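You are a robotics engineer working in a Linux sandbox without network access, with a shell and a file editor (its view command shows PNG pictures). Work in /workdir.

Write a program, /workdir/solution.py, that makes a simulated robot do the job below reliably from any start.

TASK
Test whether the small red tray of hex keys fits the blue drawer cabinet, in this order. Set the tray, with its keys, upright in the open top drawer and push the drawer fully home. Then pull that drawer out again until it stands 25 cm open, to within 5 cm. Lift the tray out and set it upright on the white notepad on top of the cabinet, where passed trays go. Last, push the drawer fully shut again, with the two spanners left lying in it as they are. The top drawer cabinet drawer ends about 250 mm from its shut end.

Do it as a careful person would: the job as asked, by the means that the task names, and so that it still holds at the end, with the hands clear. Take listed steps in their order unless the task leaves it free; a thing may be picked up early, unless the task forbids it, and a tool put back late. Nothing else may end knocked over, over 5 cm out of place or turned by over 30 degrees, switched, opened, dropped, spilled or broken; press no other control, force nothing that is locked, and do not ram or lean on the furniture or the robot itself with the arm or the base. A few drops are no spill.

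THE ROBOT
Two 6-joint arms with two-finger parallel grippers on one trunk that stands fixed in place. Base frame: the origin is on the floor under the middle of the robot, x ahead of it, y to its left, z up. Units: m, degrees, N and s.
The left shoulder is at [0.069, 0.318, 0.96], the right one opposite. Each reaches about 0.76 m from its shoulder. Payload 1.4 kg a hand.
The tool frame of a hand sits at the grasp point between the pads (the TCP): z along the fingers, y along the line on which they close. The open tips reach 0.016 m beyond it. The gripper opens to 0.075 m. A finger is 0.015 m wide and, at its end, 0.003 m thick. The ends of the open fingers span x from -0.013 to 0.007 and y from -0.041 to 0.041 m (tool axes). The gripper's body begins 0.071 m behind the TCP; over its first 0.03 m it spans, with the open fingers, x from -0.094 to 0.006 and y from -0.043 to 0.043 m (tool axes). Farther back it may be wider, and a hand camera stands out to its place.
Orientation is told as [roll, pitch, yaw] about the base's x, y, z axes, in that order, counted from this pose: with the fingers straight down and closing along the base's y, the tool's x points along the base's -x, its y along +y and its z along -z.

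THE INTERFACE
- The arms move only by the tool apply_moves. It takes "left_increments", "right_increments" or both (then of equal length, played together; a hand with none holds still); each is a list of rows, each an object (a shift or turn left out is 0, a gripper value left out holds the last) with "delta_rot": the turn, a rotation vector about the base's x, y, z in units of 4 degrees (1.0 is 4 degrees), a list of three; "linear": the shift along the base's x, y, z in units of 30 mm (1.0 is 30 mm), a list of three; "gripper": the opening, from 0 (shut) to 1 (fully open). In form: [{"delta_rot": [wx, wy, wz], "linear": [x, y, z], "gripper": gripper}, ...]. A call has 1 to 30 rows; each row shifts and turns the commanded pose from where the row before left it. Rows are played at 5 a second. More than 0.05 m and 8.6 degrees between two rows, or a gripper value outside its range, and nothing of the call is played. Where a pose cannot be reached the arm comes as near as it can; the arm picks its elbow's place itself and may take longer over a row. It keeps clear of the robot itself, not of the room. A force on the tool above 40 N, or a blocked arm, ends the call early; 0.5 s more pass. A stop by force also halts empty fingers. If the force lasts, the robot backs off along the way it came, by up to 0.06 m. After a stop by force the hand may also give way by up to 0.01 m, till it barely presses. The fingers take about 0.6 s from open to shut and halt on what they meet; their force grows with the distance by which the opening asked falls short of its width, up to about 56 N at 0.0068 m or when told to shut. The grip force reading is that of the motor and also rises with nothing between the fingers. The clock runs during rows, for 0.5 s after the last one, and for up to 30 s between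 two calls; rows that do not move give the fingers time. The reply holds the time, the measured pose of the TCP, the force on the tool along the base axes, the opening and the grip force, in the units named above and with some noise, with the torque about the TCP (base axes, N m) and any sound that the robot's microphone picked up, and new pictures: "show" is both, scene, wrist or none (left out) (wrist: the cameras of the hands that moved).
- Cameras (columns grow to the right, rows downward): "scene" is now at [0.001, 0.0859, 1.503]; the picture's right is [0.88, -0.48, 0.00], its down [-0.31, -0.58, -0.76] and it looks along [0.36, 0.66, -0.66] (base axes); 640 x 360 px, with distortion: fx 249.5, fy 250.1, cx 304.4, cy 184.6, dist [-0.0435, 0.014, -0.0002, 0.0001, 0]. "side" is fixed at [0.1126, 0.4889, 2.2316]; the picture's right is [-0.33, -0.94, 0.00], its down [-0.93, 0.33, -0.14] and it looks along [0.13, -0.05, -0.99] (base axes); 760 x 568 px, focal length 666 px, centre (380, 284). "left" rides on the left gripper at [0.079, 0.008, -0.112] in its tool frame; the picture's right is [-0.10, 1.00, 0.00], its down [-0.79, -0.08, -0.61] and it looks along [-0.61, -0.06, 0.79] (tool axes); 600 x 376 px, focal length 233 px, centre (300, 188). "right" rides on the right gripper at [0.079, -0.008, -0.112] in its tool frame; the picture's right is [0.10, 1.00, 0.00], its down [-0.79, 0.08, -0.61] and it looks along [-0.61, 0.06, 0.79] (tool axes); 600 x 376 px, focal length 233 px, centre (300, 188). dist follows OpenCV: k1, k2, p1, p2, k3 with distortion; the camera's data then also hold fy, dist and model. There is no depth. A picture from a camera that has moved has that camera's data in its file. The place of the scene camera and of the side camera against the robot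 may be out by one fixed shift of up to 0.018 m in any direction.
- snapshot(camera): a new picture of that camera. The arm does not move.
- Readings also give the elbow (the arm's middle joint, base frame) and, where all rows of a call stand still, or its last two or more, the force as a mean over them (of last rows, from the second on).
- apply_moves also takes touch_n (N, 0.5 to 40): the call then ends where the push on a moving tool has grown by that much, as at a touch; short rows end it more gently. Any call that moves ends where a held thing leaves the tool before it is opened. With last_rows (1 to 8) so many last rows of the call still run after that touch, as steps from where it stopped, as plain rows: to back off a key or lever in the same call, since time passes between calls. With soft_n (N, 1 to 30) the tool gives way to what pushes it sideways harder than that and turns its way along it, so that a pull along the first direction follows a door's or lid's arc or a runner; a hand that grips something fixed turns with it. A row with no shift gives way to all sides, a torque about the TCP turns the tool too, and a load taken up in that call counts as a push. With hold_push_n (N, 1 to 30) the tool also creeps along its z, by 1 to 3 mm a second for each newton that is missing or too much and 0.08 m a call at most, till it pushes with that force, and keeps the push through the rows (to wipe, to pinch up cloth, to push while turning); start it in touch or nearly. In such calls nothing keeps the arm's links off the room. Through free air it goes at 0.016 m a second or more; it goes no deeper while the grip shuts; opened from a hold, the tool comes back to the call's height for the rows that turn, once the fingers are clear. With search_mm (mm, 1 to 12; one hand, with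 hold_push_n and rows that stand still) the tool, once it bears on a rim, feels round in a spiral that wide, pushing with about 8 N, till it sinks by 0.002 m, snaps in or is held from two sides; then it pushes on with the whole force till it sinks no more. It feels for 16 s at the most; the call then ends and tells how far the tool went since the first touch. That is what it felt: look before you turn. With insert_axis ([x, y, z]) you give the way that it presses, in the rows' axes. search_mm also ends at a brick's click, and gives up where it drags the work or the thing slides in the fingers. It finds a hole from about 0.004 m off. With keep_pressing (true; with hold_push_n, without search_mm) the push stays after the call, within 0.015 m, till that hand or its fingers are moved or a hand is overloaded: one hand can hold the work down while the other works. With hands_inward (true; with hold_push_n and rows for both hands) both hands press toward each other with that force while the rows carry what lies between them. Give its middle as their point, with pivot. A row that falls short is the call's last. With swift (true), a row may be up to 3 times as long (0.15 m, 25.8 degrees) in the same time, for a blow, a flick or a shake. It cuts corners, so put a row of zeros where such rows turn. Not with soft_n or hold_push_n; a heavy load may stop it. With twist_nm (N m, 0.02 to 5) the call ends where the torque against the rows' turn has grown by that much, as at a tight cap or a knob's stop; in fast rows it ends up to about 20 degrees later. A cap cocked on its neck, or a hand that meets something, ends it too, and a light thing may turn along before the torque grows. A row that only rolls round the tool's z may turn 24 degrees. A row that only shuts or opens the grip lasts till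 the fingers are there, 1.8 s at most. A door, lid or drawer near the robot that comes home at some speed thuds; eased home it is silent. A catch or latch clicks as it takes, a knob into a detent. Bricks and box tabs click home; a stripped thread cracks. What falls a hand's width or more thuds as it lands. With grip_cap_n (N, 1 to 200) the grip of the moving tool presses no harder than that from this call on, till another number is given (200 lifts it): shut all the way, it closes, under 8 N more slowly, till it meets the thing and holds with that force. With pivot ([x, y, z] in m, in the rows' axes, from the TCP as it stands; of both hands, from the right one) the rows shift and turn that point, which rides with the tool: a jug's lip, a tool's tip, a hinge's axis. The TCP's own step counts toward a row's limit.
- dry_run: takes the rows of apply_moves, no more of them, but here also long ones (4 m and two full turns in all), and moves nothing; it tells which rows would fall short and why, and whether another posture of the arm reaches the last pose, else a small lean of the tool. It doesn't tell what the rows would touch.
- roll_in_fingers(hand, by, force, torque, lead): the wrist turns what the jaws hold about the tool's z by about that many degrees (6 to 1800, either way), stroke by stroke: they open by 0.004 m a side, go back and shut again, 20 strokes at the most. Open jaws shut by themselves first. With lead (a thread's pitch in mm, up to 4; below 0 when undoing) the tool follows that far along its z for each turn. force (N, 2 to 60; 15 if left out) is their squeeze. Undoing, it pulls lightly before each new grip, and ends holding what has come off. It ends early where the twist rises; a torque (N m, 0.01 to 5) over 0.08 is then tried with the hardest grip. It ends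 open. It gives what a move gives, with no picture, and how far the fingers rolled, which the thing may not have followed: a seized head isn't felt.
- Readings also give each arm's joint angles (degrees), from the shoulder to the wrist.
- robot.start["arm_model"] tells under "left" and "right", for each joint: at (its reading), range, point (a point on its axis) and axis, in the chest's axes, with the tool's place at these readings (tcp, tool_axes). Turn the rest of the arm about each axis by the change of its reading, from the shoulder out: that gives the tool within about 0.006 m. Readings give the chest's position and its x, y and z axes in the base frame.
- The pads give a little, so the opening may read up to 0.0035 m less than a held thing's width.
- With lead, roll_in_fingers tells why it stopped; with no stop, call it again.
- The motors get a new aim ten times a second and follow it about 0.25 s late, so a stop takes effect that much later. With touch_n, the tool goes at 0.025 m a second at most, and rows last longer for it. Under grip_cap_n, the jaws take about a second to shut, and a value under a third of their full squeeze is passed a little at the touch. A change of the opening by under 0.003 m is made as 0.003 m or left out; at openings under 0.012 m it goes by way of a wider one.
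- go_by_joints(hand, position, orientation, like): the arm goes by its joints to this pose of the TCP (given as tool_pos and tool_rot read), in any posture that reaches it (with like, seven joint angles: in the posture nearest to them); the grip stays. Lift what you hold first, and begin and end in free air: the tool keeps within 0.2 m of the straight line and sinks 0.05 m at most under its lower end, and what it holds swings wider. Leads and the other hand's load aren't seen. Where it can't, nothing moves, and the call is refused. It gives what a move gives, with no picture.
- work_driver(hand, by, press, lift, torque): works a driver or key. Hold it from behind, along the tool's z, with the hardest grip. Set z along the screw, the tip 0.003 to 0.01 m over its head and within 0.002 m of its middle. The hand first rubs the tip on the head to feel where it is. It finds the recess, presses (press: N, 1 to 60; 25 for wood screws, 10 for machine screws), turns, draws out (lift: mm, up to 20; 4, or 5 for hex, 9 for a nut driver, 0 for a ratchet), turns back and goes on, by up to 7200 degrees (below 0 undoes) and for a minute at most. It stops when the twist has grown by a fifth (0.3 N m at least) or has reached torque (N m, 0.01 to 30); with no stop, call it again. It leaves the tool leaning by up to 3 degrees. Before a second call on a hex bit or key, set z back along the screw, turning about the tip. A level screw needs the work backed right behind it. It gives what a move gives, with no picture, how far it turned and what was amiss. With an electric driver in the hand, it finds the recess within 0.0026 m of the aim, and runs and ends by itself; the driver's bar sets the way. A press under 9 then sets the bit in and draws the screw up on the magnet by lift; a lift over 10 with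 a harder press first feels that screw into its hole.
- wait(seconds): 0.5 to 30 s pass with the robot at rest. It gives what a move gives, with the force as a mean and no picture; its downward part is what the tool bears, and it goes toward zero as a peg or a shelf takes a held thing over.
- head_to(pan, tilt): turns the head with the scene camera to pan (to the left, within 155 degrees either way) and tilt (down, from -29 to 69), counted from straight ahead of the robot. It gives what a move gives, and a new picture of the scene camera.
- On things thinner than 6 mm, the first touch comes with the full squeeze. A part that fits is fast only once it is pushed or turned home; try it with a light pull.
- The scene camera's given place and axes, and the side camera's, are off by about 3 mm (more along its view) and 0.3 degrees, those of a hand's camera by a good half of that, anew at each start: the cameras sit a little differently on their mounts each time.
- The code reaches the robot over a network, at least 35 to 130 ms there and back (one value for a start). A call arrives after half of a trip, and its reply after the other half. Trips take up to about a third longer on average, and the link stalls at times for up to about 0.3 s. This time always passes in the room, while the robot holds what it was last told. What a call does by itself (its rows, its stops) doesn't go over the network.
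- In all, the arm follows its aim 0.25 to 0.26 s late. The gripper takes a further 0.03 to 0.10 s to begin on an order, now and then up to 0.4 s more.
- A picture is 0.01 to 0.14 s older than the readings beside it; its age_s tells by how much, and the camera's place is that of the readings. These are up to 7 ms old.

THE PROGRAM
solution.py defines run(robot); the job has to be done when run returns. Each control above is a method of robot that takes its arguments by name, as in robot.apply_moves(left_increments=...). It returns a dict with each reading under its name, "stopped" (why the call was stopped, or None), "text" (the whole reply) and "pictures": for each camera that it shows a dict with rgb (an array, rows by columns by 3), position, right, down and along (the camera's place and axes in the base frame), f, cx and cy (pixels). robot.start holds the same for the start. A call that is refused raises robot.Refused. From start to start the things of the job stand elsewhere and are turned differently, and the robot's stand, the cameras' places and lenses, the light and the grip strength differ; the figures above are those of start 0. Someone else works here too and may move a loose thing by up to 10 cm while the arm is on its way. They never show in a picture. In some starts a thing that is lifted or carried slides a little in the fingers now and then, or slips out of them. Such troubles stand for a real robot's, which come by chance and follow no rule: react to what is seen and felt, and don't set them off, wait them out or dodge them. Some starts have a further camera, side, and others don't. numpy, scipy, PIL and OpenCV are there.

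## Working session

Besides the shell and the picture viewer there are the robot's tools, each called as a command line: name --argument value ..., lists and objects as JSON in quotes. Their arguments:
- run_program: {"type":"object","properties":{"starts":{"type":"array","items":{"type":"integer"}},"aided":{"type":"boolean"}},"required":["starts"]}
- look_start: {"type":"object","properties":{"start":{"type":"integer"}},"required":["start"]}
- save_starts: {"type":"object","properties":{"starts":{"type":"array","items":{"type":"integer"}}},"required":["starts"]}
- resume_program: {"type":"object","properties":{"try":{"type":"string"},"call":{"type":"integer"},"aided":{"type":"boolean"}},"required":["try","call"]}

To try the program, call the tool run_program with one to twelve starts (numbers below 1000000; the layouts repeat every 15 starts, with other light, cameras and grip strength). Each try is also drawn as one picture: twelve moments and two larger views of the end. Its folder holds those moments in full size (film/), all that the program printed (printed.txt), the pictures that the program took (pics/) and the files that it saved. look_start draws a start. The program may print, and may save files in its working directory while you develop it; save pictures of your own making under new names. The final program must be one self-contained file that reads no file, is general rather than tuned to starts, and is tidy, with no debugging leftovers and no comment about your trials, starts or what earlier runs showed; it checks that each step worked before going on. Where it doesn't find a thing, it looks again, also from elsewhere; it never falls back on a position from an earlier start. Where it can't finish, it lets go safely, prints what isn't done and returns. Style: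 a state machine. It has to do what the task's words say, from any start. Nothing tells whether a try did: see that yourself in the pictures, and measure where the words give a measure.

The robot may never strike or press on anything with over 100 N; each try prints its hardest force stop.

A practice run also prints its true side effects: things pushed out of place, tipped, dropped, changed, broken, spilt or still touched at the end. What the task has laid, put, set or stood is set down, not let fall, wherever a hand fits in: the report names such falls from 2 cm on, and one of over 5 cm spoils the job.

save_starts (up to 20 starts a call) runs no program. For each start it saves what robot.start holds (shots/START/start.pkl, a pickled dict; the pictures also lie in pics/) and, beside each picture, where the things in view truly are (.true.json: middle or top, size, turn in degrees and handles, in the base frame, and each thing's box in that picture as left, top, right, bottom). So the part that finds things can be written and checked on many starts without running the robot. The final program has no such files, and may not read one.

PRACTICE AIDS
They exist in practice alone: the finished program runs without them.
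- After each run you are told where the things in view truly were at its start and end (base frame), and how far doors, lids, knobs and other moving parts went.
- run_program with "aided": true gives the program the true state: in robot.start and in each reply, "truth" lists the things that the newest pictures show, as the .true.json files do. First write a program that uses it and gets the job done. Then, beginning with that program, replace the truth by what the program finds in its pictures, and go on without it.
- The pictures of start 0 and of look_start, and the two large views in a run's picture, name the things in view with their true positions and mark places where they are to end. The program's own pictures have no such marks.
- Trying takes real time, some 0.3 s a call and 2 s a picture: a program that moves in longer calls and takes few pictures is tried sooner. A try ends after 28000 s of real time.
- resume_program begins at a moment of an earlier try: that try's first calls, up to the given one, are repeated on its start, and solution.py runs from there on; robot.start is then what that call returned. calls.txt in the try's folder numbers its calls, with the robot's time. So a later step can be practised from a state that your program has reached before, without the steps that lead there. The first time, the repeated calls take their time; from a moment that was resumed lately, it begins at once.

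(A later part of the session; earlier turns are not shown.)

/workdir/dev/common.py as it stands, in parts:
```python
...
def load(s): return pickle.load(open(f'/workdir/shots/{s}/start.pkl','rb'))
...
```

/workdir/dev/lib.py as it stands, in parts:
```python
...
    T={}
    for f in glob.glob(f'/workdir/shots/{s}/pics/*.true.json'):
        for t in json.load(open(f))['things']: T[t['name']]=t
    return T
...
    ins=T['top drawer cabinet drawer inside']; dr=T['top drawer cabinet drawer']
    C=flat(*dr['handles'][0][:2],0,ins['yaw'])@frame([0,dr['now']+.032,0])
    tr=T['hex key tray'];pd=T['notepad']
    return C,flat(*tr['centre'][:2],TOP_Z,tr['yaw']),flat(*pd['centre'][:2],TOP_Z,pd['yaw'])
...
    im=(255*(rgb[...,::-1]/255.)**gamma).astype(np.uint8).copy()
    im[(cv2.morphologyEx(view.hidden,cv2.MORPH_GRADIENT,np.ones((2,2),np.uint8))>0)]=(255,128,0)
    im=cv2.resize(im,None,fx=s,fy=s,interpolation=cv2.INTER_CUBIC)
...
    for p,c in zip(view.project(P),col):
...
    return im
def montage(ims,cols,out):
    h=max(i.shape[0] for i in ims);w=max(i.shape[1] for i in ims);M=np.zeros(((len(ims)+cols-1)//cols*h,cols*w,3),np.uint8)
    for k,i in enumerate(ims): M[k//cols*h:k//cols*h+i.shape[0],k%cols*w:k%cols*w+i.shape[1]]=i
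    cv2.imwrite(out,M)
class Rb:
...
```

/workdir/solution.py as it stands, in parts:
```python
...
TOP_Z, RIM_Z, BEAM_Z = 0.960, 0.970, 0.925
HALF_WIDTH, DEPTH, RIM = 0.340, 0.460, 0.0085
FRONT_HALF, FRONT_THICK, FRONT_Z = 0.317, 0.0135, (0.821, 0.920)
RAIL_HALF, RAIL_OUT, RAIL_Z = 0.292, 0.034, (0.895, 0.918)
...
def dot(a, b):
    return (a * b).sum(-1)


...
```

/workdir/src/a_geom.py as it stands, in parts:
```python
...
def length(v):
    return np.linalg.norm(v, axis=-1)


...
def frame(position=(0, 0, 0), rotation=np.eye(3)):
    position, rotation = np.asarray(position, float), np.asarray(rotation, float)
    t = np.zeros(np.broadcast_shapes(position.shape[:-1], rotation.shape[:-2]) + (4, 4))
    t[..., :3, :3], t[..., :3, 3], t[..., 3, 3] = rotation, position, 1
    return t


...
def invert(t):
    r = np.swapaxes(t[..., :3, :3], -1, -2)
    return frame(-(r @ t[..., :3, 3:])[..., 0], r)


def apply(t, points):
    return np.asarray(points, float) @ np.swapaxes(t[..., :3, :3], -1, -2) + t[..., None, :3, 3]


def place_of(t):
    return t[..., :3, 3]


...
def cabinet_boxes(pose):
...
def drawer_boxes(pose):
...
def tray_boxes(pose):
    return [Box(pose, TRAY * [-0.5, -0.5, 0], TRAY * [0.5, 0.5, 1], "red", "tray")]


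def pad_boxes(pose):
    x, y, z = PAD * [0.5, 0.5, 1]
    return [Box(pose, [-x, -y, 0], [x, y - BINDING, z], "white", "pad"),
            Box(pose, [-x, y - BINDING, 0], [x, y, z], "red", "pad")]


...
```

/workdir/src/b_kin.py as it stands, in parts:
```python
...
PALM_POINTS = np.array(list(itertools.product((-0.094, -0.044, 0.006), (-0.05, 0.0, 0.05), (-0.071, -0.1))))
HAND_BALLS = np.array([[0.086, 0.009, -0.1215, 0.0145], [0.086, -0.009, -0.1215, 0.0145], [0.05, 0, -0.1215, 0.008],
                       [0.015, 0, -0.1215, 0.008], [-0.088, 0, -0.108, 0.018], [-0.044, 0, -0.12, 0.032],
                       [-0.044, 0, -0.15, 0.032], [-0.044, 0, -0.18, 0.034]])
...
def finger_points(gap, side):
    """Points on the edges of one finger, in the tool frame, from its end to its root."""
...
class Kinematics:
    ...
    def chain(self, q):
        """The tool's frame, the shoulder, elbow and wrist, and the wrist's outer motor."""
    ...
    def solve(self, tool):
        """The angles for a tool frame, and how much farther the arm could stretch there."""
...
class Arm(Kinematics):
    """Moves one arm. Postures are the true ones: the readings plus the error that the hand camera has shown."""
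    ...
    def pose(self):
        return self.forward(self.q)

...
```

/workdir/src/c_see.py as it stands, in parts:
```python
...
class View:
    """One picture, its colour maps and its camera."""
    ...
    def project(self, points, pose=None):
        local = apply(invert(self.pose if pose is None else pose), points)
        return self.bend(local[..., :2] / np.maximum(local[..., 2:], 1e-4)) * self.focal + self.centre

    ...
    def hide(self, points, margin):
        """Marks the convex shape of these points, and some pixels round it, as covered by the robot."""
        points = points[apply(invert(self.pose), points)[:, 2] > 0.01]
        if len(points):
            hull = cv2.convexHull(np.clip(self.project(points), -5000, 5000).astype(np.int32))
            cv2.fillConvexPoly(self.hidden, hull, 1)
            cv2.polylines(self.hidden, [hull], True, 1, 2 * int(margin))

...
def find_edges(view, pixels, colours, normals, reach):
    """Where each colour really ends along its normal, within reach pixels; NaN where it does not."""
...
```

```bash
        self.seen = view.shows(self.pixels)
        if boxes:
            sight = points - place_of(view.pose)
            self.seen &= (view.cast(boxes, unit(sight))[0] > length(sight) - 0.005).reshape(self.x.shape)

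    def of(self, image):
        return self.view.sample(image.astype(np.float32), self.pixels) * self.seen

    def match(self, layers, reach, yaws):
        """The best score and pose of a template. Each layer pairs a map with the template's weights at x and y."""
        steps = np.arange(-int(reach / self.cell), int(reach / self.cell) + 1) * self.cell
        points = vector(*np.meshgrid(steps, steps, indexing="ij"), 0)
        best = (-np.inf, None)
        for yaw in yaws:
            x, y, _ = np.moveaxis(points @ turn(2, yaw), -1, 0)
            score = sum(cv2.filter2D(np.float32(image), -1, np.float32(weights(x, y)), borderType=cv2.BORDER_CONSTANT)
                        for image, weights in layers)
            at = np.unravel_index(score.argmax(), score.shape)
            if score[at] > best[0]:
                best = (score[at], self.pose @ flat(self.x[at], self.y[at], 0, yaw))
        return best


def band(x, y, size, inner, outer):
    """Weights that sum to one, between two distances outside the edge of a centred rectangle."""
    outside = np.maximum(np.abs(x) - size[0] / 2, np.abs(y) - size[1] / 2)
    inside = (outside > inner) & (outside <= outer)
    return inside / inside.sum()


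def search_cabinet(view):
    """The cabinet's top is a rectangle with a blue border and no blue within. Its front faces the robot."""
    plan = Plan(view, np.eye(4), (-0.6, 1.4), (-1.4, 1.4), (TOP_Z + RIM_Z) / 2, 0.008)
    blue, size = ndimage.maximum_filter(plan.of(view.blue), 3), (2 * HALF_WIDTH, DEPTH)
    score, pose = plan.match([(blue, lambda x, y: band(x, y, size, -0.012, 0) - band(x, y, size, -0.08, -0.035))],
                             0.43, range(0, 180, 2))
    if score < 0.4:
        return None
    return pose @ flat(0, 0, 0, 0 if invert(pose)[1, 3] < 0 else 180) @ frame([0, -DEPTH / 2, 0])


def search_opening(view, cabinet):
    """The opening at which the drawer best explains where the picture is blue."""
    plan = Plan(view, cabinet, (-FRONT_HALF, FRONT_HALF), (-TRAVEL - 0.1, 0.02), FRONT_Z[1], 0.006)
    pixels = plan.pixels[::4][plan.seen[::4]]
    rays, blue = view.rays(pixels), view.sample(view.blue.astype(np.uint8), pixels, 0) > 0

    def score(opening):
        colour = view.cast(cabinet_boxes(cabinet) + drawer_boxes(cabinet @ frame([0, -opening, 0])), rays)[1]
        plain = np.isin(colour, ("dark", "metal", ""))
        return np.where(blue, 1, -1)[colour == "blue"].sum() + np.where(blue, -1, 0.05)[plain].sum()

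    return max(np.arange(0, TRAVEL + 0.001, 0.005), key=score)


def search_pad(view, cabinet):
    """A white rectangle with a red binding at one end. Red on the white may be the tray."""
    plan = Plan(view, cabinet, (-HALF_WIDTH, HALF_WIDTH), (0, DEPTH), TOP_Z + PAD[2], 0.003)
    if not plan.seen.any():
        return None
    mat, red = np.median(plan.of(view.light)[plan.seen]), plan.of(view.red)
    white = plan.of((view.light > 1.4 * mat + 35) & ~view.red & ~view.blue)

    def sheet(x, y):
        return band(x, y + BINDING / 2, PAD[:2] - [0, BINDING], -1, 0)

    def binding(x, y):
        return band(x, y - (PAD[1] - BINDING) / 2, (PAD[0], BINDING), -1, 0)

    score, pose = plan.match([(white, lambda x, y: sheet(x, y) - 0.3 * binding(x, y) - band(x, y, PAD, 0.004, 0.014)),
                              (red, lambda x, y: 0.4 * sheet(x, y) + 0.3 * binding(x, y))], 0.11, range(0, 360, 4))
    return shifted(pose, TOP_Z * UP) if score > 0.55 else None


def search_tray(view, cabinet, boxes):
    """A red rectangle on the cabinet's top or on the drawer's floor, other than the notepad's binding."""
    found = []
    solid = cv2.morphologyEx(view.red.astype(np.uint8), cv2.MORPH_CLOSE, np.ones((7, 7), np.uint8))
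    rows, columns = np.nonzero(solid)
    on_binding = view.cast(boxes, view.rays(np.column_stack([columns, rows])))[1] == "red"
    solid[rows[on_binding], columns[on_binding]] = 0
    for z, half, ys in ((TOP_Z, HALF_WIDTH, (-0.02, DEPTH)), (FLOOR_Z, INSIDE_HALF, (-TRAVEL, 0.1))):
        plan = Plan(view, cabinet, (-half, half), ys, z + 0.012, 0.003, boxes)
        score, pose = plan.match([(plan.of(solid), lambda x, y: band(x, y, TRAY, -1, 0) - band(x, y, TRAY, 0.008, 0.02))],
                                 0.1, range(0, 180, 4))
        found.append((score, shifted(pose, z * UP)))
    score, pose = max(found, key=lambda pair: pair[0])
    return pose if score > 0.45 else None


def outline(view, boxes):
    """Visible points where red, white or blue ends: the points, their parts, colours and outward pixel normals."""
    points, tangents, corners, radii, parts = [], [], [], [], []
    for box, axis, a, b in itertools.product(boxes, range(3), (-1, 1), (-1, 1)):
        size, (i, j) = box.high - box.low, ((axis + 1) % 3, (axis + 2) % 3)
        count = max(2, int(size[axis] / (0.003 if box.part in ("tray", "pad") else 0.008)))
        f = np.zeros((count, 3))
        f[:, axis], f[:, i], f[:, j] = np.linspace(-0.9, 0.9, count), a, b
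        points.append(apply(box.pose, (box.low + box.high + f * size) / 2))
        tangents += [box.pose[:3, axis]] * count
        corners += [box.pose[:3, [i, j]].T] * count
        radii += [0 if box.part != "tray" else 0.005 if axis == 2 else 0.003 if f[0, 2] < 0 else 0.0015] * count
        parts += [box.part] * count
    points = np.vstack(points)
    keep = (points[:, 2] > FRONT_Z[0]) & view.shows(view.project(points))
    points, tangents, corners, radii, parts = (np.array(a)[keep] for a in (points, tangents, corners, radii, parts))
    sight = points - place_of(view.pose)
    across = unit(np.cross(sight, tangents))
    (depth_a, side_a), (depth_b, side_b), (_, far_a), (_, far_b) = (
        view.cast(boxes, unit(sight) + s * across) for s in (3e-4, -3e-4, 2 / view.focal[0], -2 / view.focal[0]))
    usable = np.abs(np.minimum(depth_a, depth_b) - length(sight)) < 0.003
    usable &= (side_a != side_b) & (side_a == far_a) & (side_b == far_b) & (side_a != "mixed") & (side_b != "mixed")
    colours = np.full(len(points), "", "U5")
    for name in ("blue", "white", "red"):
        colours[usable & ((side_a == name) | (side_b == name))] = name
    across *= np.where(side_b == colours, 1, -1)[:, None]
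    points -= across * (radii * (np.abs(dot(corners, across[:, None])).sum(1) - 1))[:, None]
    normals = unit(view.project(points + 1e-4 * across) - view.project(points))
    return tuple(a[colours != ""] for a in (points, parts, colours, normals))


EDGE_STEP = {"red": 3.5, "blue": 3.5, "white": 12.0}


def best_shift(view, pixels, colours, normals, spread):
    """The shift in the picture, of about this spread in pixels, that lays an outline on edges of its colours."""
    shifts = np.column_stack(grid(*[np.linspace(-2.5, 2.5, 41) * spread] * 2))
    score = np.zeros(len(shifts))
    for name in set(colours):
        chosen = np.flatnonzero(colours == name)[::3]
        smooth = cv2.GaussianBlur(view.maps[name], (0, 0), 2.5)
        at, out = pixels[chosen, None] + shifts, 2 * normals[chosen, None]
        fall = view.sample(smooth, at - out, 0) - view.sample(smooth, at + out, 0)
        score += (np.clip(fall / (3 * EDGE_STEP[name]), -0.5, 1) * view.shows(at)).sum(0)
    return shifts[(3 * score / len(pixels) - 0.02 * (length(shifts) / spread) ** 2).argmax()]


def find_edges(view, pixels, colours, normals, reach):
    """Where each colour really ends along its normal, within reach pixels; NaN where it does not."""
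    steps = np.arange(-reach - 2, reach + 2.01, 0.25)
    lines = pixels[:, None] + steps[:, None] * normals[:, None]
    levels = np.zeros(lines.shape[:2], np.float32)
    for name in set(colours):
        levels[colours == name] = view.sample(view.maps[name], lines[colours == name]) / EDGE_STEP[name]
    fall = -4 * ndimage.gaussian_filter1d(levels, 3.2, axis=1, order=1)
    best = (fall * np.exp(-0.5 * (steps / reach) ** 2)).argmax(1)
    rows = np.arange(len(best))
    good = (fall[rows, best] > 1) & view.shows(lines[rows, best]) & (np.abs(steps[best]) <= reach)
    return np.where(good[:, None], lines[rows, best], np.nan)


class Belief:
    """One Gaussian over where the things are and by how much the cameras and the working arm's readings are off.

    Each entry has six numbers: a shift and a turn from its anchor frame, or an angle for each joint."""

    NAMES = ("cabinet", "drawer", "tray", "pad", "head", "lens", "offsets", "play")
    PLAY = np.array([0.25, 0.5, 0.5, 0.7, 0.6, 0.6])

    def __init__(self):
        self.slots = {name: slice(6 * i, 6 * i + 6) for i, name in enumerate(self.NAMES)}
        self.mean, self.cov = np.zeros(6 * len(self.NAMES)), np.zeros((6 * len(self.NAMES),) * 2)
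        self.anchors, self.arm, self.holding, self.last_q = {}, None, False, FOLDED
        self.loosen("head", [0.01, 0.01, 0.007, 0.3, 0.3, 0.3])
        self.loosen("lens", [0.001, 0.001, 0.0015, 0.2, 0.2, 0.2])
        self.loosen("offsets", [1.0, 1.5, 1.5, 2.0, 2.0, 2.0])
        self.loosen("play", self.PLAY)
        self.mean[self.slots["offsets"]] = [0, 0.7, 0, 1.5, 0, 0]

    def loosen(self, name, spread):
        self.cov[self.slots[name], self.slots[name]] += np.diag(np.square(spread))

    def put(self, name, anchor, spread):
        """Starts afresh with a thing: the drawer's anchor is in the cabinet's frame, a held tray's in the tool's."""
        slot = self.slots[name]
        self.anchors[name], self.mean[slot], self.cov[slot], self.cov[:, slot] = anchor, 0, 0, 0
        self.loosen(name, spread)

    def deviation(self, name, x):
        values = x[self.slots[name]]
        return frame(values[:3], Rotation.from_rotvec(values[3:], degrees=True).as_matrix())

    def arm_error(self, x):
        return x[self.slots["offsets"]] + x[self.slots["play"]]

    def tool(self, x):
        return self.arm.forward(self.arm.q - self.arm.error + self.arm_error(x))

    def pose(self, name, x=None):
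        x = self.mean if x is None else x
        pose = self.anchors[name] @ self.deviation(name, x)
        if name == "drawer":
            return self.pose("cabinet", x) @ pose
        return self.tool(x) @ pose if name == "tray" and self.holding else pose

    def boxes(self, *names, x=None):
        return [box for name in names or SHAPES if name in self.anchors for box in SHAPES[name](self.pose(name, x))]

    def head_camera(self, given, x):
        error = self.deviation("head", x)
        return shifted(given, place_of(error)) @ frame(rotation=error[:3, :3])

    def note_motion(self):
        """The play and sag of the joints change as the arm moves, so what was known of them fades."""
        kept = 0.95 * np.exp(-np.abs(self.arm.q - self.last_q).max() / 40)
        slot, self.last_q = self.slots["play"], self.arm.q
        self.mean[slot] *= kept
        self.cov[slot] *= kept
        self.cov[:, slot] *= kept
        self.loosen("play", self.PLAY * np.sqrt(1 - kept ** 2))

    def fit(self, view, camera, needed, spread):
        """Fits the outlines to a view whose pose is camera(x). Gives the share of each part's outline that was found.

        The belief changes only if the needed parts were found."""
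        values, vectors = np.linalg.eigh(self.cov)
        root = (vectors * np.sqrt(np.abs(values)))[:, values > 1e-10]
        z = np.zeros(root.shape[1])
        for reach in (8, 6, 4, 3, 2):
            x = self.mean + root @ z
            view.pose = camera(x)
            points, parts, colours, normals = outline(view, self.boxes(x=x))
            if len(points) < 10:
                return {}
            pixels, groups = view.project(points), {str(name): parts == name for name in set(parts)}
            if not z.any():
                pixels += best_shift(view, pixels, colours, normals, spread)
                for group in (groups[name] for name in ("tray", "pad") if np.sum(groups.get(name, 0)) > 20):
                    pixels[group] += best_shift(view, pixels[group], colours[group], normals[group], spread / 2)
            found = find_edges(view, pixels, colours, normals, reach)
            noise = reach / 4 + 0.0005 * view.focal[0] / length(points - place_of(view.pose))
            share = sum(group * min(1, 25 / group.sum()) for group in groups.values()) * np.isfinite(found[:, 0])
            local = {name: apply(invert(self.pose(name, x)), points[group]) for name, group in groups.items()}

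            def misfit(z):
                x = self.mean + root @ z
                for name, group in groups.items():
                    points[group] = apply(self.pose(name, x), local[name])
                return np.nan_to_num(dot(view.project(points, camera(x)) - found, normals) / noise, nan=9)

            misses = misfit(z)
            slopes = np.column_stack([misfit(z + step) - misses for step in 0.01 * np.eye(len(z))]) / 0.01
            change, left = np.zeros(len(z)), misses if z.any() else np.zeros(len(misses))
            for _ in range(6):
                weighted = slopes.T * share / (1 + left ** 2)
                information = np.eye(len(z)) + weighted @ slopes
                change = -np.linalg.solve(information, weighted @ misses + z)
                left = misses + slopes @ change
            z = z + change
        shares = {name: np.mean(np.abs(left[group]) < 1.5) for name, group in groups.items() if group.sum() >= 15}
        if all(shares.get(name, 0) > 0.5 for name in needed):
            self.mean, self.cov = self.mean + root @ z, root @ np.linalg.solve(information, root.T)
        return shares


E
cat > dev/lib.py <<'E'
import sys,pickle,glob,json,time,os
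exec(''.join(open(f).read() for f in sorted(glob.glob('/workdir/src/*.py'))))
np.set_printoptions(precision=1,suppress=True,linewidth=220)
def truth_of(s):
    T={}
    for f in glob.glob(f'/workdir/shots/{s}/pics/*.true.json'):
        for t in json.load(open(f))['things']: T[t['name']]=t
    return T
def world(T):
    if isinstance(T,list): T={t['name']:t for t in T}
    ins=T['top drawer cabinet drawer inside']; dr=T['top drawer cabinet drawer']
    C=flat(*dr['handles'][0][:2],0,ins['yaw'])@frame([0,dr['now']+.032,0])
    tr=T['hex key tray'];pd=T['notepad']
    return C,flat(*tr['centre'][:2],TOP_Z,tr['yaw']),flat(*pd['centre'][:2],TOP_Z,pd['yaw'])
def draw(view,rgb,boxes,gamma=.7,s=1):
    im=(255*(rgb[...,::-1]/255.)**gamma).astype(np.uint8).copy()
    im[(cv2.morphologyEx(view.hidden,cv2.MORPH_GRADIENT,np.ones((2,2),np.uint8))>0)]=(255,128,0)
    im=cv2.resize(im,None,fx=s,fy=s,interpolation=cv2.INTER_CUBIC)
    P,parts,col,N=outline(view,boxes)
    for p,c in zip(view.project(P),col):
        cv2.circle(im,tuple(np.round((p+.5)*s-.5).astype(int)),0,{'red':(0,255,0),'white':(255,0,255),'blue':(0,255,255)}[c],1)
    return im
def montage(ims,cols,out):
    h=max(i.shape[0] for i in ims);w=max(i.shape[1] for i in ims);M=np.zeros(((len(ims)+cols-1)//cols*h,cols*w,3),np.uint8)
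    for k,i in enumerate(ims): M[k//cols*h:k//cols*h+i.shape[0],k%cols*w:k%cols*w+i.shape[1]]=i
    cv2.imwrite(out,M)
class Rb:
    def __init__(s,start): s.start=start
def diff(A,B,per=360):
    D=invert(B)@A; return np.r_[place_of(D)*1000,wrap(yaw_of(D),per)]
E
cat > dev/t_scene.py <<'E'
exec(open('/workdir/dev/lib.py').read())
ims=[]
for s in sorted(int(x) for x in os.listdir('shots')):
    st=pickle.load(open(f'shots/{s}/start.pkl','rb'));C,tray,pad=world(truth_of(s));t0=time.time()
    v=View(st['pictures']['scene']);given=v.pose
    for side in('left','right'):
        a=Arm(Rb(st),side);tool,joints,motor=a.chain(a.q)
        for p,q in zip(joints,joints[1:]+[motor]): v.hide(np.array([p,q]),0.045*v.focal[0]/length(q-place_of(v.pose)))
        v.hide(np.vstack([motor,apply(tool,np.vstack([PALM_POINTS,HAND_BALLS[:,:3],finger_points(.075,1),finger_points(.075,-1)]))]),10)
    b=Belief();c=search_cabinet(v)
    if c is None: print(s,'no cabinet');continue
    b.put('cabinet',c,[.03,.03,0,0,0,3]);cam=lambda x:b.head_camera(given,x)
    o=search_opening(v,c);b.put('drawer',frame([0,-o,0]),[0,.02,0,0,0,0])
    sh=b.fit(v,cam,['cabinet'],3);c=b.pose('cabinet')
    p=search_pad(v,c)
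    if p is not None: b.put('pad',p,[.01,.01,0,0,0,5])
    t=search_tray(v,c,b.boxes())
    if t is not None: b.put('tray',t,[.01,.01,0,0,0,5])
    sh=b.fit(v,cam,['cabinet'],2);c=b.pose('cabinet')
    rel=lambda n,T,per:diff(invert(c)@b.pose(n),invert(C)@T,per)[[0,1,3]] if n in b.anchors else None
    print(s,'cab',diff(c,C)[[0,1,3]],'open %.3f %.4f'%(o,-(invert(c)@b.pose('drawer'))[1,3]),'pad',rel('pad',pad,360),'tray',rel('tray',tray,180),{k:round(float(x),2) for k,x in sorted(sh.items())},'hz %.1f'%(1000*b.mean[b.slots['head']][2]),'%.1fs'%(time.time()-t0))
    ims.append(draw(v,st['pictures']['scene']['rgb'],b.boxes()))
montage(ims[:12],3,'dev/z.png')
E
python dev/t_scene.py
```

```text
0 cab [ 6.5 16.1  0. ] open 0.240 0.2512 pad [216.1 145.3 138.1] tray [ 1.8 -5.  -5.3] {'cabinet': 0.98, 'drawer': 0.98, 'pad': 0.51, 'tray': 1.0} hz -9.3 2.1s
1 cab [ 4.4 10.1 -0.1] open 0.240 0.2527 pad [ 1.8 -2.7  0.5] tray [-5.9 13.  54.9] {'cabinet': 0.99, 'drawer': 0.98, 'pad': 1.0, 'tray': 0.29} hz -2.9 2.1s
2 cab [-12.9  10.3  -0. ] open 0.230 0.2513 pad [ 1.4  3.2 -0.2] tray None {'cabinet': 0.99, 'drawer': 0.98, 'pad': 1.0} hz 1.4 2.1s
3 cab [-12.4  14.   -0. ] open 0.235 0.2520 pad [ 1.2 -3.2  0.4] tray [ 1.7 -5.6  0.2] {'cabinet': 0.98, 'drawer': 0.98, 'pad': 1.0, 'tray': 1.0} hz -2.1 2.2s
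4 cab [ 2.5 15.8  0.3] open 0.245 0.2526 pad [-0.3  1.6  0.6] tray [-0.2 -2.2  0.2] {'cabinet': 0.99, 'drawer': 0.99, 'pad': 1.0, 'tray': 1.0} hz -2.0 2.0s
5 cab [-1.6 20.7 -0. ] open 0.235 0.2524 pad [ 2.2 -4.2 -0.1] tray [ 1.  -6.2  0.1] {'cabinet': 0.98, 'drawer': 0.99, 'pad': 1.0, 'tray': 1.0} hz -4.1 2.0s
6 cab [ 3.1 10.   0.1] open 0.235 0.2518 pad [-2.1  1.1  0.3] tray [-0.  -5.2  0.3] {'cabinet': 1.0, 'drawer': 0.99, 'pad': 1.0, 'tray': 1.0} hz -0.8 2.2s
7 cab [ 3.4 12.2  0.2] open 0.235 0.2518 pad [1.7 6.8 0.6] tray [ 0.3 -2.9 -0. ] {'cabinet': 1.0, 'drawer': 1.0, 'pad': 0.98, 'tray': 1.0} hz -3.2 2.1s
8 cab [-13.3   3.8  -0.1] open 0.235 0.2525 pad [-1.2  2.1  0.5] tray [ 0.7 -6.1 -0. ] {'cabinet': 0.98, 'drawer': 0.98, 'pad': 1.0, 'tray': 0.96} hz 1.4 2.1s
9 cab [-5.8 -4.6  0.1] open 0.235 0.2504 pad [-1.7 -3.8  0.6] tray [ 26.3  20.7 -84.1] {'cabinet': 1.0, 'drawer': 0.85, 'pad': 1.0, 'tray': 0.5} hz 2.0 2.1s
10 cab [ 4.   7.2 -0.4] open 0.235 0.2523 pad [-1.   0.5 -0.5] tray [-10.7  19.4  64. ] {'cabinet': 0.98, 'drawer': 0.98, 'pad': 0.97, 'tray': 0.33} hz -3.1 2.1s
11 cab [-6.3  7.7 -0.1] open 0.235 0.2522 pad [-0.2  1.   0.2] tray [ 0.2 -2.6  0. ] {'cabinet': 1.0, 'drawer': 0.99, 'pad': 1.0, 'tray': 1.0} hz -3.1 2.1s
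12 cab [2.2 1.7 0.3] open 0.240 0.2529 pad [-1.8 -1.2  0. ] tray [ 0.9 -2.9  0. ] {'cabinet': 0.98, 'drawer': 0.96, 'pad': 1.0, 'tray': 1.0} hz -3.1 2.2s
14 cab [ 1.8  1.2 -0.1] open 0.245 0.2527 pad [ 3.1  1.6 -0.1] tray [-6.8  9.5 39.9] {'cabinet': 0.99, 'drawer': 0.97, 'pad': 1.0, 'tray': 0.4} hz -2.1 2.2s
15 cab [-11.6   6.8   0.1] open 0.235 0.2517 pad [-32.3 -48.2  70.2] tray [ 1.3 -5.9  0.3] {'cabinet': 0.97, 'drawer': 0.97, 'pad': 0.24, 'tray': 1.0} hz -7.3 2.2s
16 cab [-4.3 12.4 -0.1] open 0.235 0.2524 pad [-0.1 -2.6  0.3] tray [-8.7 11.6 47.4] {'cabinet': 0.99, 'drawer': 0.98, 'pad': 1.0, 'tray': 0.35} hz 0.2 2.2s
17 cab [ 7.3 11.5  0. ] open 0.235 0.2514 pad [ 2.3  1.5 -0.1] tray None {'cabinet': 0.98, 'drawer': 0.99, 'pad': 1.0} hz 0.0 2.2s
18 cab [-1.2  2.4  0. ] open 0.235 0.2512 pad [ 0.  -3.7  0.8] tray [ 0.2 -4.5 -0.2] {'cabinet': 1.0, 'drawer': 0.99, 'pad': 1.0, 'tray': 1.0} hz -1.1 2.3s
19 cab [10.9 17.5  0. ] open 0.235 0.2526 pad [-0.3  1.2  0.9] tray [ 0.7 -2.5 -0.5] {'cabinet': 0.99, 'drawer': 1.0, 'pad': 1.0, 'tray': 1.0} hz -2.7 2.2s
20 cab [0.7 1.  0. ] open 0.245 0.2530 pad [ 2.  -4.4 -0.1] tray [ 0.9 -6.3  0.1] {'cabinet': 0.98, 'drawer': 0.99, 'pad': 0.99, 'tray': 1.0} hz -5.3 2.2s
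21 cab [-11.3  16.    0.1] open 0.235 0.2519 pad [-0.8  1.9 -0.2] tray [-0.2 -3.4  0.1] {'cabinet': 0.99, 'drawer': 0.95, 'pad': 1.0, 'tray': 1.0} hz 2.1 2.5s
22 cab [-1.1 17.2 -0.3] open 0.230 0.2513 pad [1.6 6.8 0.6] tray [ 1.4 -2.7 -0.7] {'cabinet': 0.99, 'drawer': 0.98, 'pad': 0.98, 'tray': 1.0} hz -1.9 2.5s
23 cab [ 9.2  8.2 -0.2] open 0.235 0.2522 pad [-0.4  1.6  0.3] tray [ 0.7 -7.5 -7.5] {'cabinet': 1.0, 'drawer': 0.99, 'pad': 1.0, 'tray': 1.0} hz -1.1 2.4s
24 cab [13.2  4.2  0.5] open 0.235 0.2513 pad [-2.1 -3.8  0.2] tray [-1.  -2.7  0.6] {'cabinet': 0.98, 'drawer': 0.94, 'pad': 1.0, 'tray': 1.0} hz 1.9 2.7s
25 cab [-0.1 17.1  0.1] open 0.235 0.2525 pad [-0.1  0.8 -0.7] tray [-11.9  14.4  50.6] {'cabinet': 0.99, 'drawer': 0.99, 'pad': 1.0, 'tray': 0.33} hz 1.1 2.4s
26 cab [-3.9  8.1 -0.2] open 0.235 0.2527 pad [0.1 1.1 0.3] tray [ 0.3 -2.   0.6] {'cabinet': 0.99, 'drawer': 0.99, 'pad': 1.0, 'tray': 1.0} hz -0.3 2.2s
27 cab [-8.5 15.8  0.3] open 0.235 0.2522 pad [-2.2 -1.3 -0.4] tray [ 0.6 -4.  -0.1] {'cabinet': 0.98, 'drawer': 0.97, 'pad': 1.0, 'tray': 1.0} hz -0.8 2.5s
29 cab [-1.1 20.5  0. ] open 0.235 0.2533 pad [ 2.3  1.6 -0. ] tray [ 0.2 -2.4  0.5] {'cabinet': 0.98, 'drawer': 0.99, 'pad': 1.0, 'tray': 0.99} hz -2.0 2.5s
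```

View /workdir/dev/z.png

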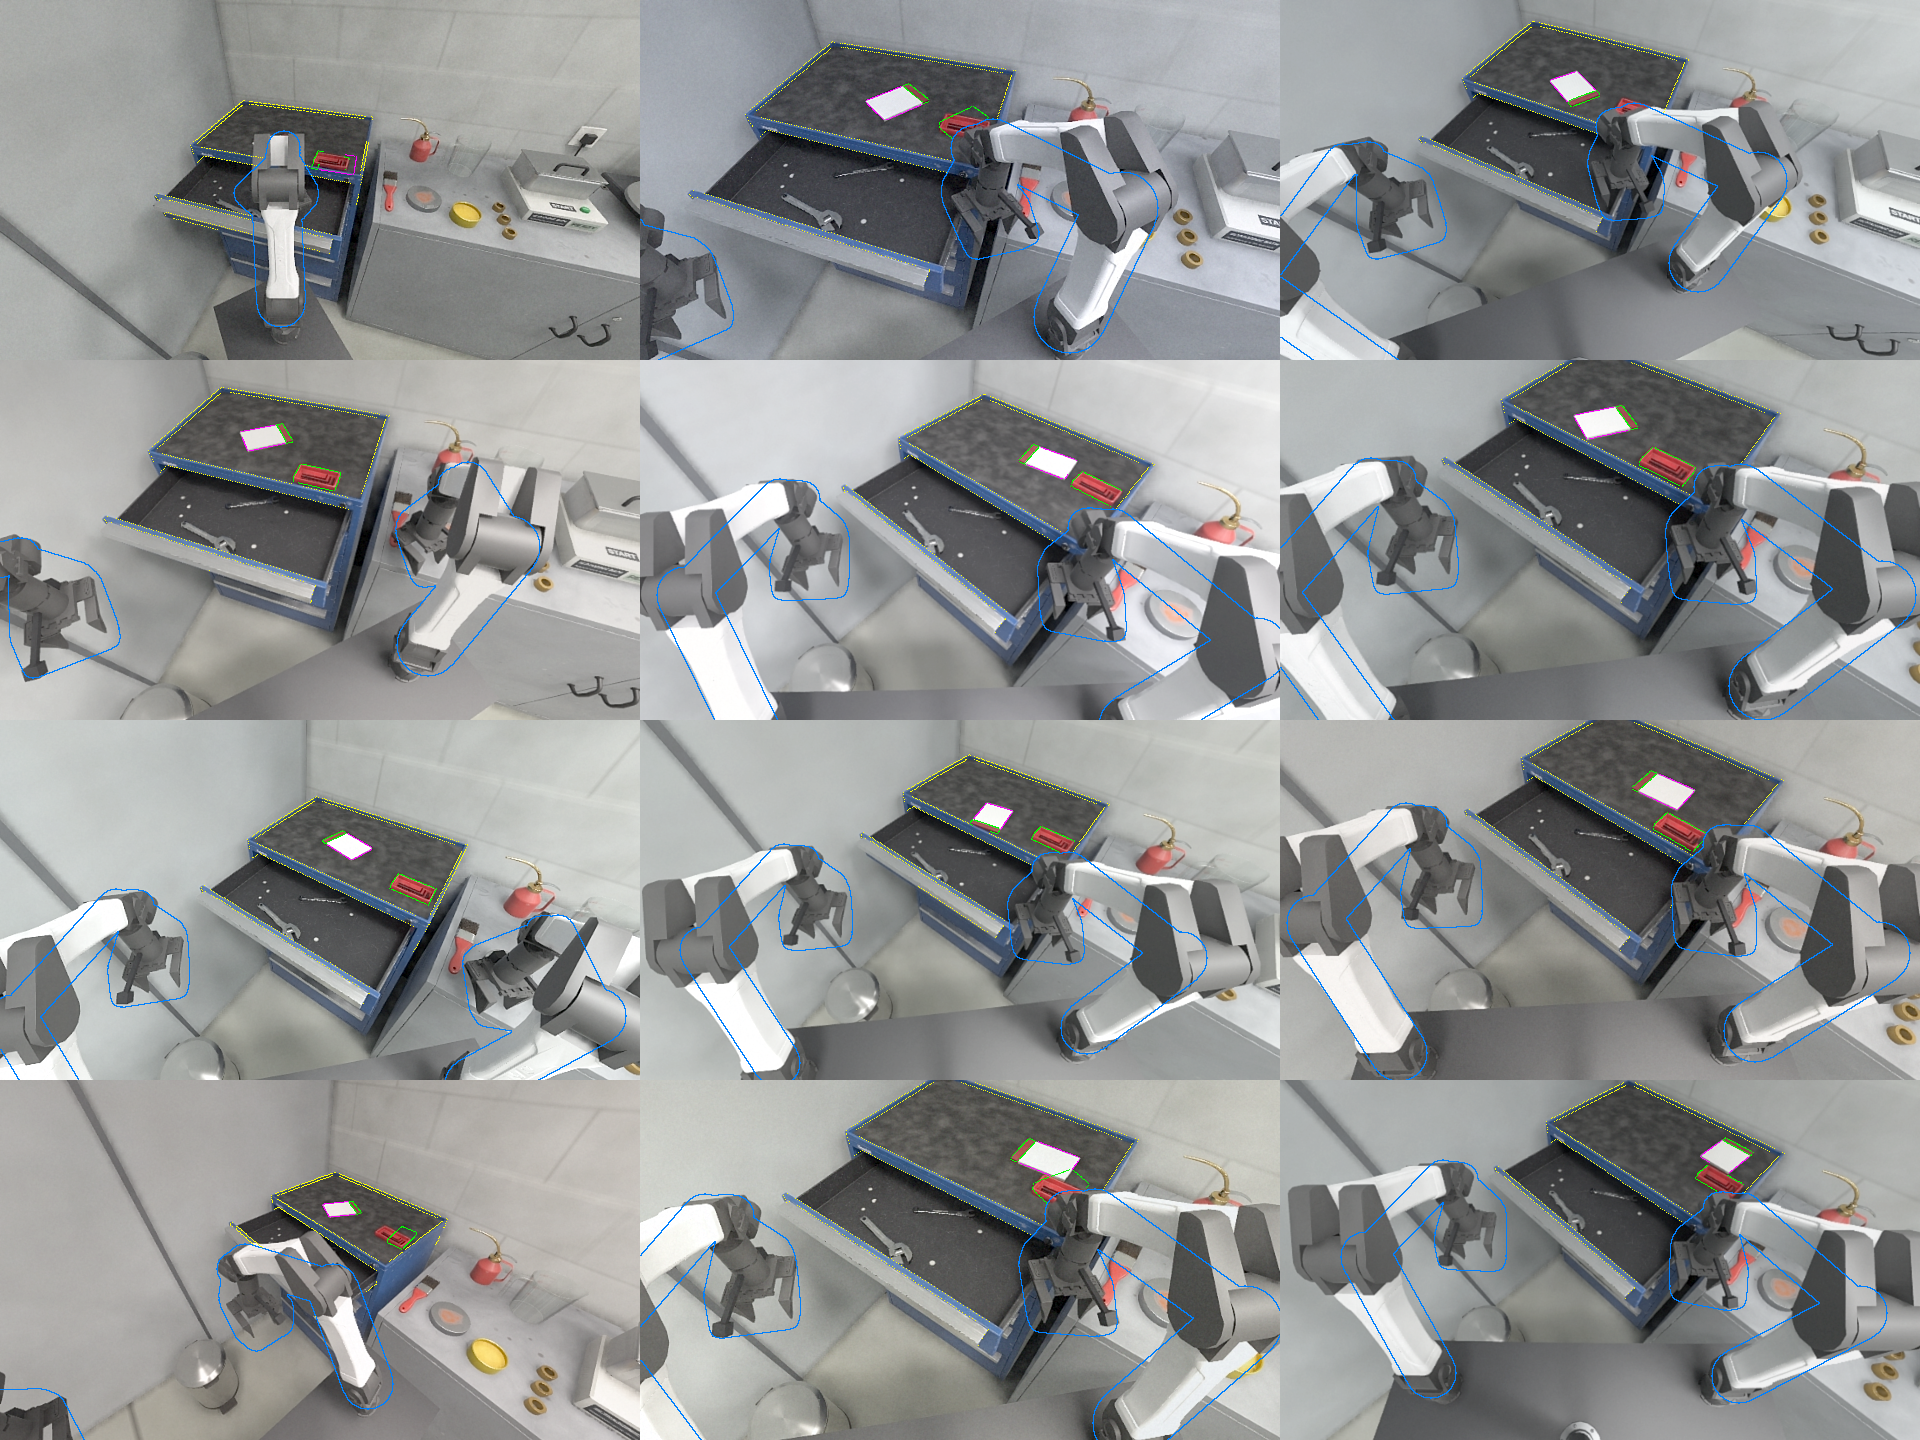

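```bash
cd /workdir; cat > dev/bundle.py <<'E'
exec(open('/workdir/dev/lib.py').read())
from scipy.optimize import least_squares
from scipy.sparse import lil_matrix
G=globals()
names=['Y0','HALF_WIDTH','DEPTH','RIM','RIM_Z','BEAM_Z','FRONT_HALF','FRONT_THICK','FZ0','FZ1','RAIL_HALF','RAIL_OUT','RZ0','RZ1','DY','BINDING']
d0=np.array([0.004,HALF_WIDTH,DEPTH,RIM,RIM_Z,BEAM_Z,FRONT_HALF,FRONT_THICK,*FRONT_Z,RAIL_HALF,RAIL_OUT,*RAIL_Z,0,BINDING])
def model(d,C,tray,pad):
    D=dict(zip(names,d));G.update(D);G['FRONT_Z']=(D['FZ0'],D['FZ1']);G['RAIL_Z']=(D['RZ0'],D['RZ1'])
    c=C@frame([0,D['Y0'],0]);B=cabinet_boxes(c)+drawer_boxes(c@frame([0,-.25+D['DY'],0]))
    for i,b in enumerate(B): b.part='c%02d'%i
    return B+tray_boxes(tray)+pad_boxes(pad)
data=[]
for s in sorted(int(x) for x in os.listdir('shots')):
    st=pickle.load(open(f'shots/{s}/start.pkl','rb'));W=world(truth_of(s));v=View(st['pictures']['scene'])
    for side in('left','right'):
        a=Arm(Rb(st),side);tool,joints,motor=a.chain(a.q)
        for p,q in zip(joints,joints[1:]+[motor]): v.hide(np.array([p,q]),0.06*v.focal[0]/length(q-place_of(v.pose)))
        v.hide(np.vstack([motor,apply(tool,np.vstack([PALM_POINTS,HAND_BALLS[:,:3],finger_points(.075,1),finger_points(.075,-1)]))]),10)
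    data.append([v,W,v.pose.copy(),np.array([.01]*3+[.3]*3),st['pictures']['scene']['rgb']])
for run,f,T,Tt,inl,side,aim in pickle.load(open('dev/fits.pkl','rb')):
    if 'w13' in f: continue
    d=pickle.load(open(f,'rb'));v=View(d['pic']);W=world(d['start']['truth'])
    for sd in(1,-1): v.hide(apply(T,finger_points(.075,sd)),3)
    v.hide(apply(T,PALM_POINTS),3)
    data.append([v,W,Tt@invert(T)@v.pose,np.array([.01]*3+[2]*3),d['pic']['rgb']])
cam=lambda p,x:frame(place_of(p)+x[:3],p[:3,:3]@Rotation.from_rotvec(x[3:],degrees=True).as_matrix())
X=np.zeros((len(data),6));d=d0.copy()
for L in(10,7,5,3,2,2,2):
    H=np.diag(np.full(len(d),1/.01**2));g=-(d-d0)/.01**2;keep=[];tot=0;inl=0
    for k,(v,W,p0,pr,_) in enumerate(data):
        B=model(d,*W);v.pose=cam(p0,X[k]);P,parts,col,N=outline(v,B);Q=find_edges(v,v.project(P),col,N,L);ok=np.isfinite(Q[:,0]);tot+=len(P)
        P,parts,col,N,Q=P[ok],parts[ok],col[ok],N[ok],Q[ok]
        idx=np.array([int(p[1:]) if p[0]=='c' else len(B)-3 if p=='tray' else len(B)-1 if c=='red' else len(B)-2 for p,c in zip(parts,col)],int)
        F=np.zeros_like(P)
        for i in set(idx): F[idx==i]=(apply(invert(B[i].pose),P[idx==i])-B[i].low)/(B[i].high-B[i].low)
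        def res(d,x):
            B=model(d,*W);P=np.zeros_like(F)
            for i in set(idx): P[idx==i]=apply(B[i].pose,B[i].low+F[idx==i]*(B[i].high-B[i].low))
            return dot(v.project(P,cam(p0,x))-Q,N)
        r=res(d,X[k]);inl+=(abs(r)<.7).sum();w=1/(1+(r/(L/4))**2)*np.where(parts=='tray',.3 if pr[3]>1 else 1,1)/(L/2)**2
        Jd=np.column_stack([(res(d+e,X[k])-r)/1e-5 for e in np.eye(len(d))*1e-5]);Jx=np.column_stack([(res(d,X[k]+e)-r)/1e-5 for e in np.eye(6)*1e-5])
        Hx=np.linalg.inv(Jx.T*w@Jx+np.diag(1/pr**2));gx=-Jx.T*w@r-X[k]/pr**2;Hdx=Jd.T*w@Jx
        H+=Jd.T*w@Jd-Hdx@Hx@Hdx.T;g+=-Jd.T*w@r-Hdx@Hx@gx;keep.append((Hx,gx,Hdx))
    dd=np.linalg.solve(H,g);d+=dd
    for k,(Hx,gx,Hdx) in enumerate(keep): X[k]+=Hx@(gx-Hdx.T@dd)
    print(L,'%.3f'%(inl/tot),{n:round(float(x)*1000,1) for n,x in zip(names,d)})
print(np.sqrt(np.diag(np.linalg.inv(H)))*1000);print(X[:28].mean(0)*[1000,1000,1000,1,1,1],X[:28].std(0)*[1000,1000,1000,1,1,1])
ims=[]
for k in (1,28,29,31,32,40):
    v,W,p0,pr,rgb=data[k];v.pose=cam(p0,X[k]);ims.append(draw(v,rgb,model(d,*W),s=1.5))
montage(ims,2,'dev/z.png')
E
python dev/bundle.py
```

```text
10 0.341 {'Y0': 4.1, 'HALF_WIDTH': 340.7, 'DEPTH': 454.0, 'RIM': 9.2, 'RIM_Z': 969.5, 'BEAM_Z': 924.8, 'FRONT_HALF': 317.6, 'FRONT_THICK': 13.6, 'FZ0': 822.1, 'FZ1': 920.4, 'RAIL_HALF': 290.8, 'RAIL_OUT': 36.6, 'RZ0': 895.8, 'RZ1': 918.7, 'DY': -1.0, 'BINDING': 21.5}
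7 0.786 {'Y0': 4.1, 'HALF_WIDTH': 341.0, 'DEPTH': 454.0, 'RIM': 9.7, 'RIM_Z': 969.5, 'BEAM_Z': 925.0, 'FRONT_HALF': 319.6, 'FRONT_THICK': 13.9, 'FZ0': 817.2, 'FZ1': 919.2, 'RAIL_HALF': 290.9, 'RAIL_OUT': 37.3, 'RZ0': 896.0, 'RZ1': 918.5, 'DY': -1.0, 'BINDING': 21.5}
5 0.840 {'Y0': 4.2, 'HALF_WIDTH': 341.2, 'DEPTH': 454.4, 'RIM': 9.9, 'RIM_Z': 969.5, 'BEAM_Z': 925.0, 'FRONT_HALF': 321.2, 'FRONT_THICK': 14.1, 'FZ0': 818.9, 'FZ1': 918.2, 'RAIL_HALF': 290.9, 'RAIL_OUT': 38.2, 'RZ0': 896.3, 'RZ1': 918.1, 'DY': -0.9, 'BINDING': 21.5}
3 0.872 {'Y0': 4.4, 'HALF_WIDTH': 341.3, 'DEPTH': 454.8, 'RIM': 9.9, 'RIM_Z': 969.5, 'BEAM_Z': 924.8, 'FRONT_HALF': 322.3, 'FRONT_THICK': 14.2, 'FZ0': 819.4, 'FZ1': 917.9, 'RAIL_HALF': 290.8, 'RAIL_OUT': 38.5, 'RZ0': 896.3, 'RZ1': 917.8, 'DY': -1.0, 'BINDING': 21.5}
2 0.892 {'Y0': 4.6, 'HALF_WIDTH': 341.3, 'DEPTH': 455.0, 'RIM': 9.9, 'RIM_Z': 969.6, 'BEAM_Z': 924.7, 'FRONT_HALF': 322.9, 'FRONT_THICK': 14.3, 'FZ0': 816.9, 'FZ1': 917.9, 'RAIL_HALF': 290.8, 'RAIL_OUT': 37.9, 'RZ0': 895.5, 'RZ1': 917.8, 'DY': -1.3, 'BINDING': 21.5}
2 0.893 {'Y0': 4.7, 'HALF_WIDTH': 341.3, 'DEPTH': 454.9, 'RIM': 9.9, 'RIM_Z': 969.6, 'BEAM_Z': 924.6, 'FRONT_HALF': 323.3, 'FRONT_THICK': 14.3, 'FZ0': 818.0, 'FZ1': 918.0, 'RAIL_HALF': 290.8, 'RAIL_OUT': 38.2, 'RZ0': 896.1, 'RZ1': 918.0, 'DY': -1.4, 'BINDING': 21.5}
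2 0.892 {'Y0': 4.8, 'HALF_WIDTH': 341.3, 'DEPTH': 454.9, 'RIM': 9.9, 'RIM_Z': 969.6, 'BEAM_Z': 924.6, 'FRONT_HALF': 323.7, 'FRONT_THICK': 14.3, 'FZ0': 818.8, 'FZ1': 918.1, 'RAIL_HALF': 290.8, 'RAIL_OUT': 38.6, 'RZ0': 896.8, 'RZ1': 918.1, 'DY': -1.6, 'BINDING': 21.5}
[0.1 0.1 0.3 0.1 0.1 0.1 0.6 0.1 2.8 0.2 0.2 0.6 0.8 0.2 0.2 0.1]
[-4.7  2.4 -0.6  0.2  0.1 -0.1] [7.3 6.9 2.5 0.1 0.2 0.1]
```

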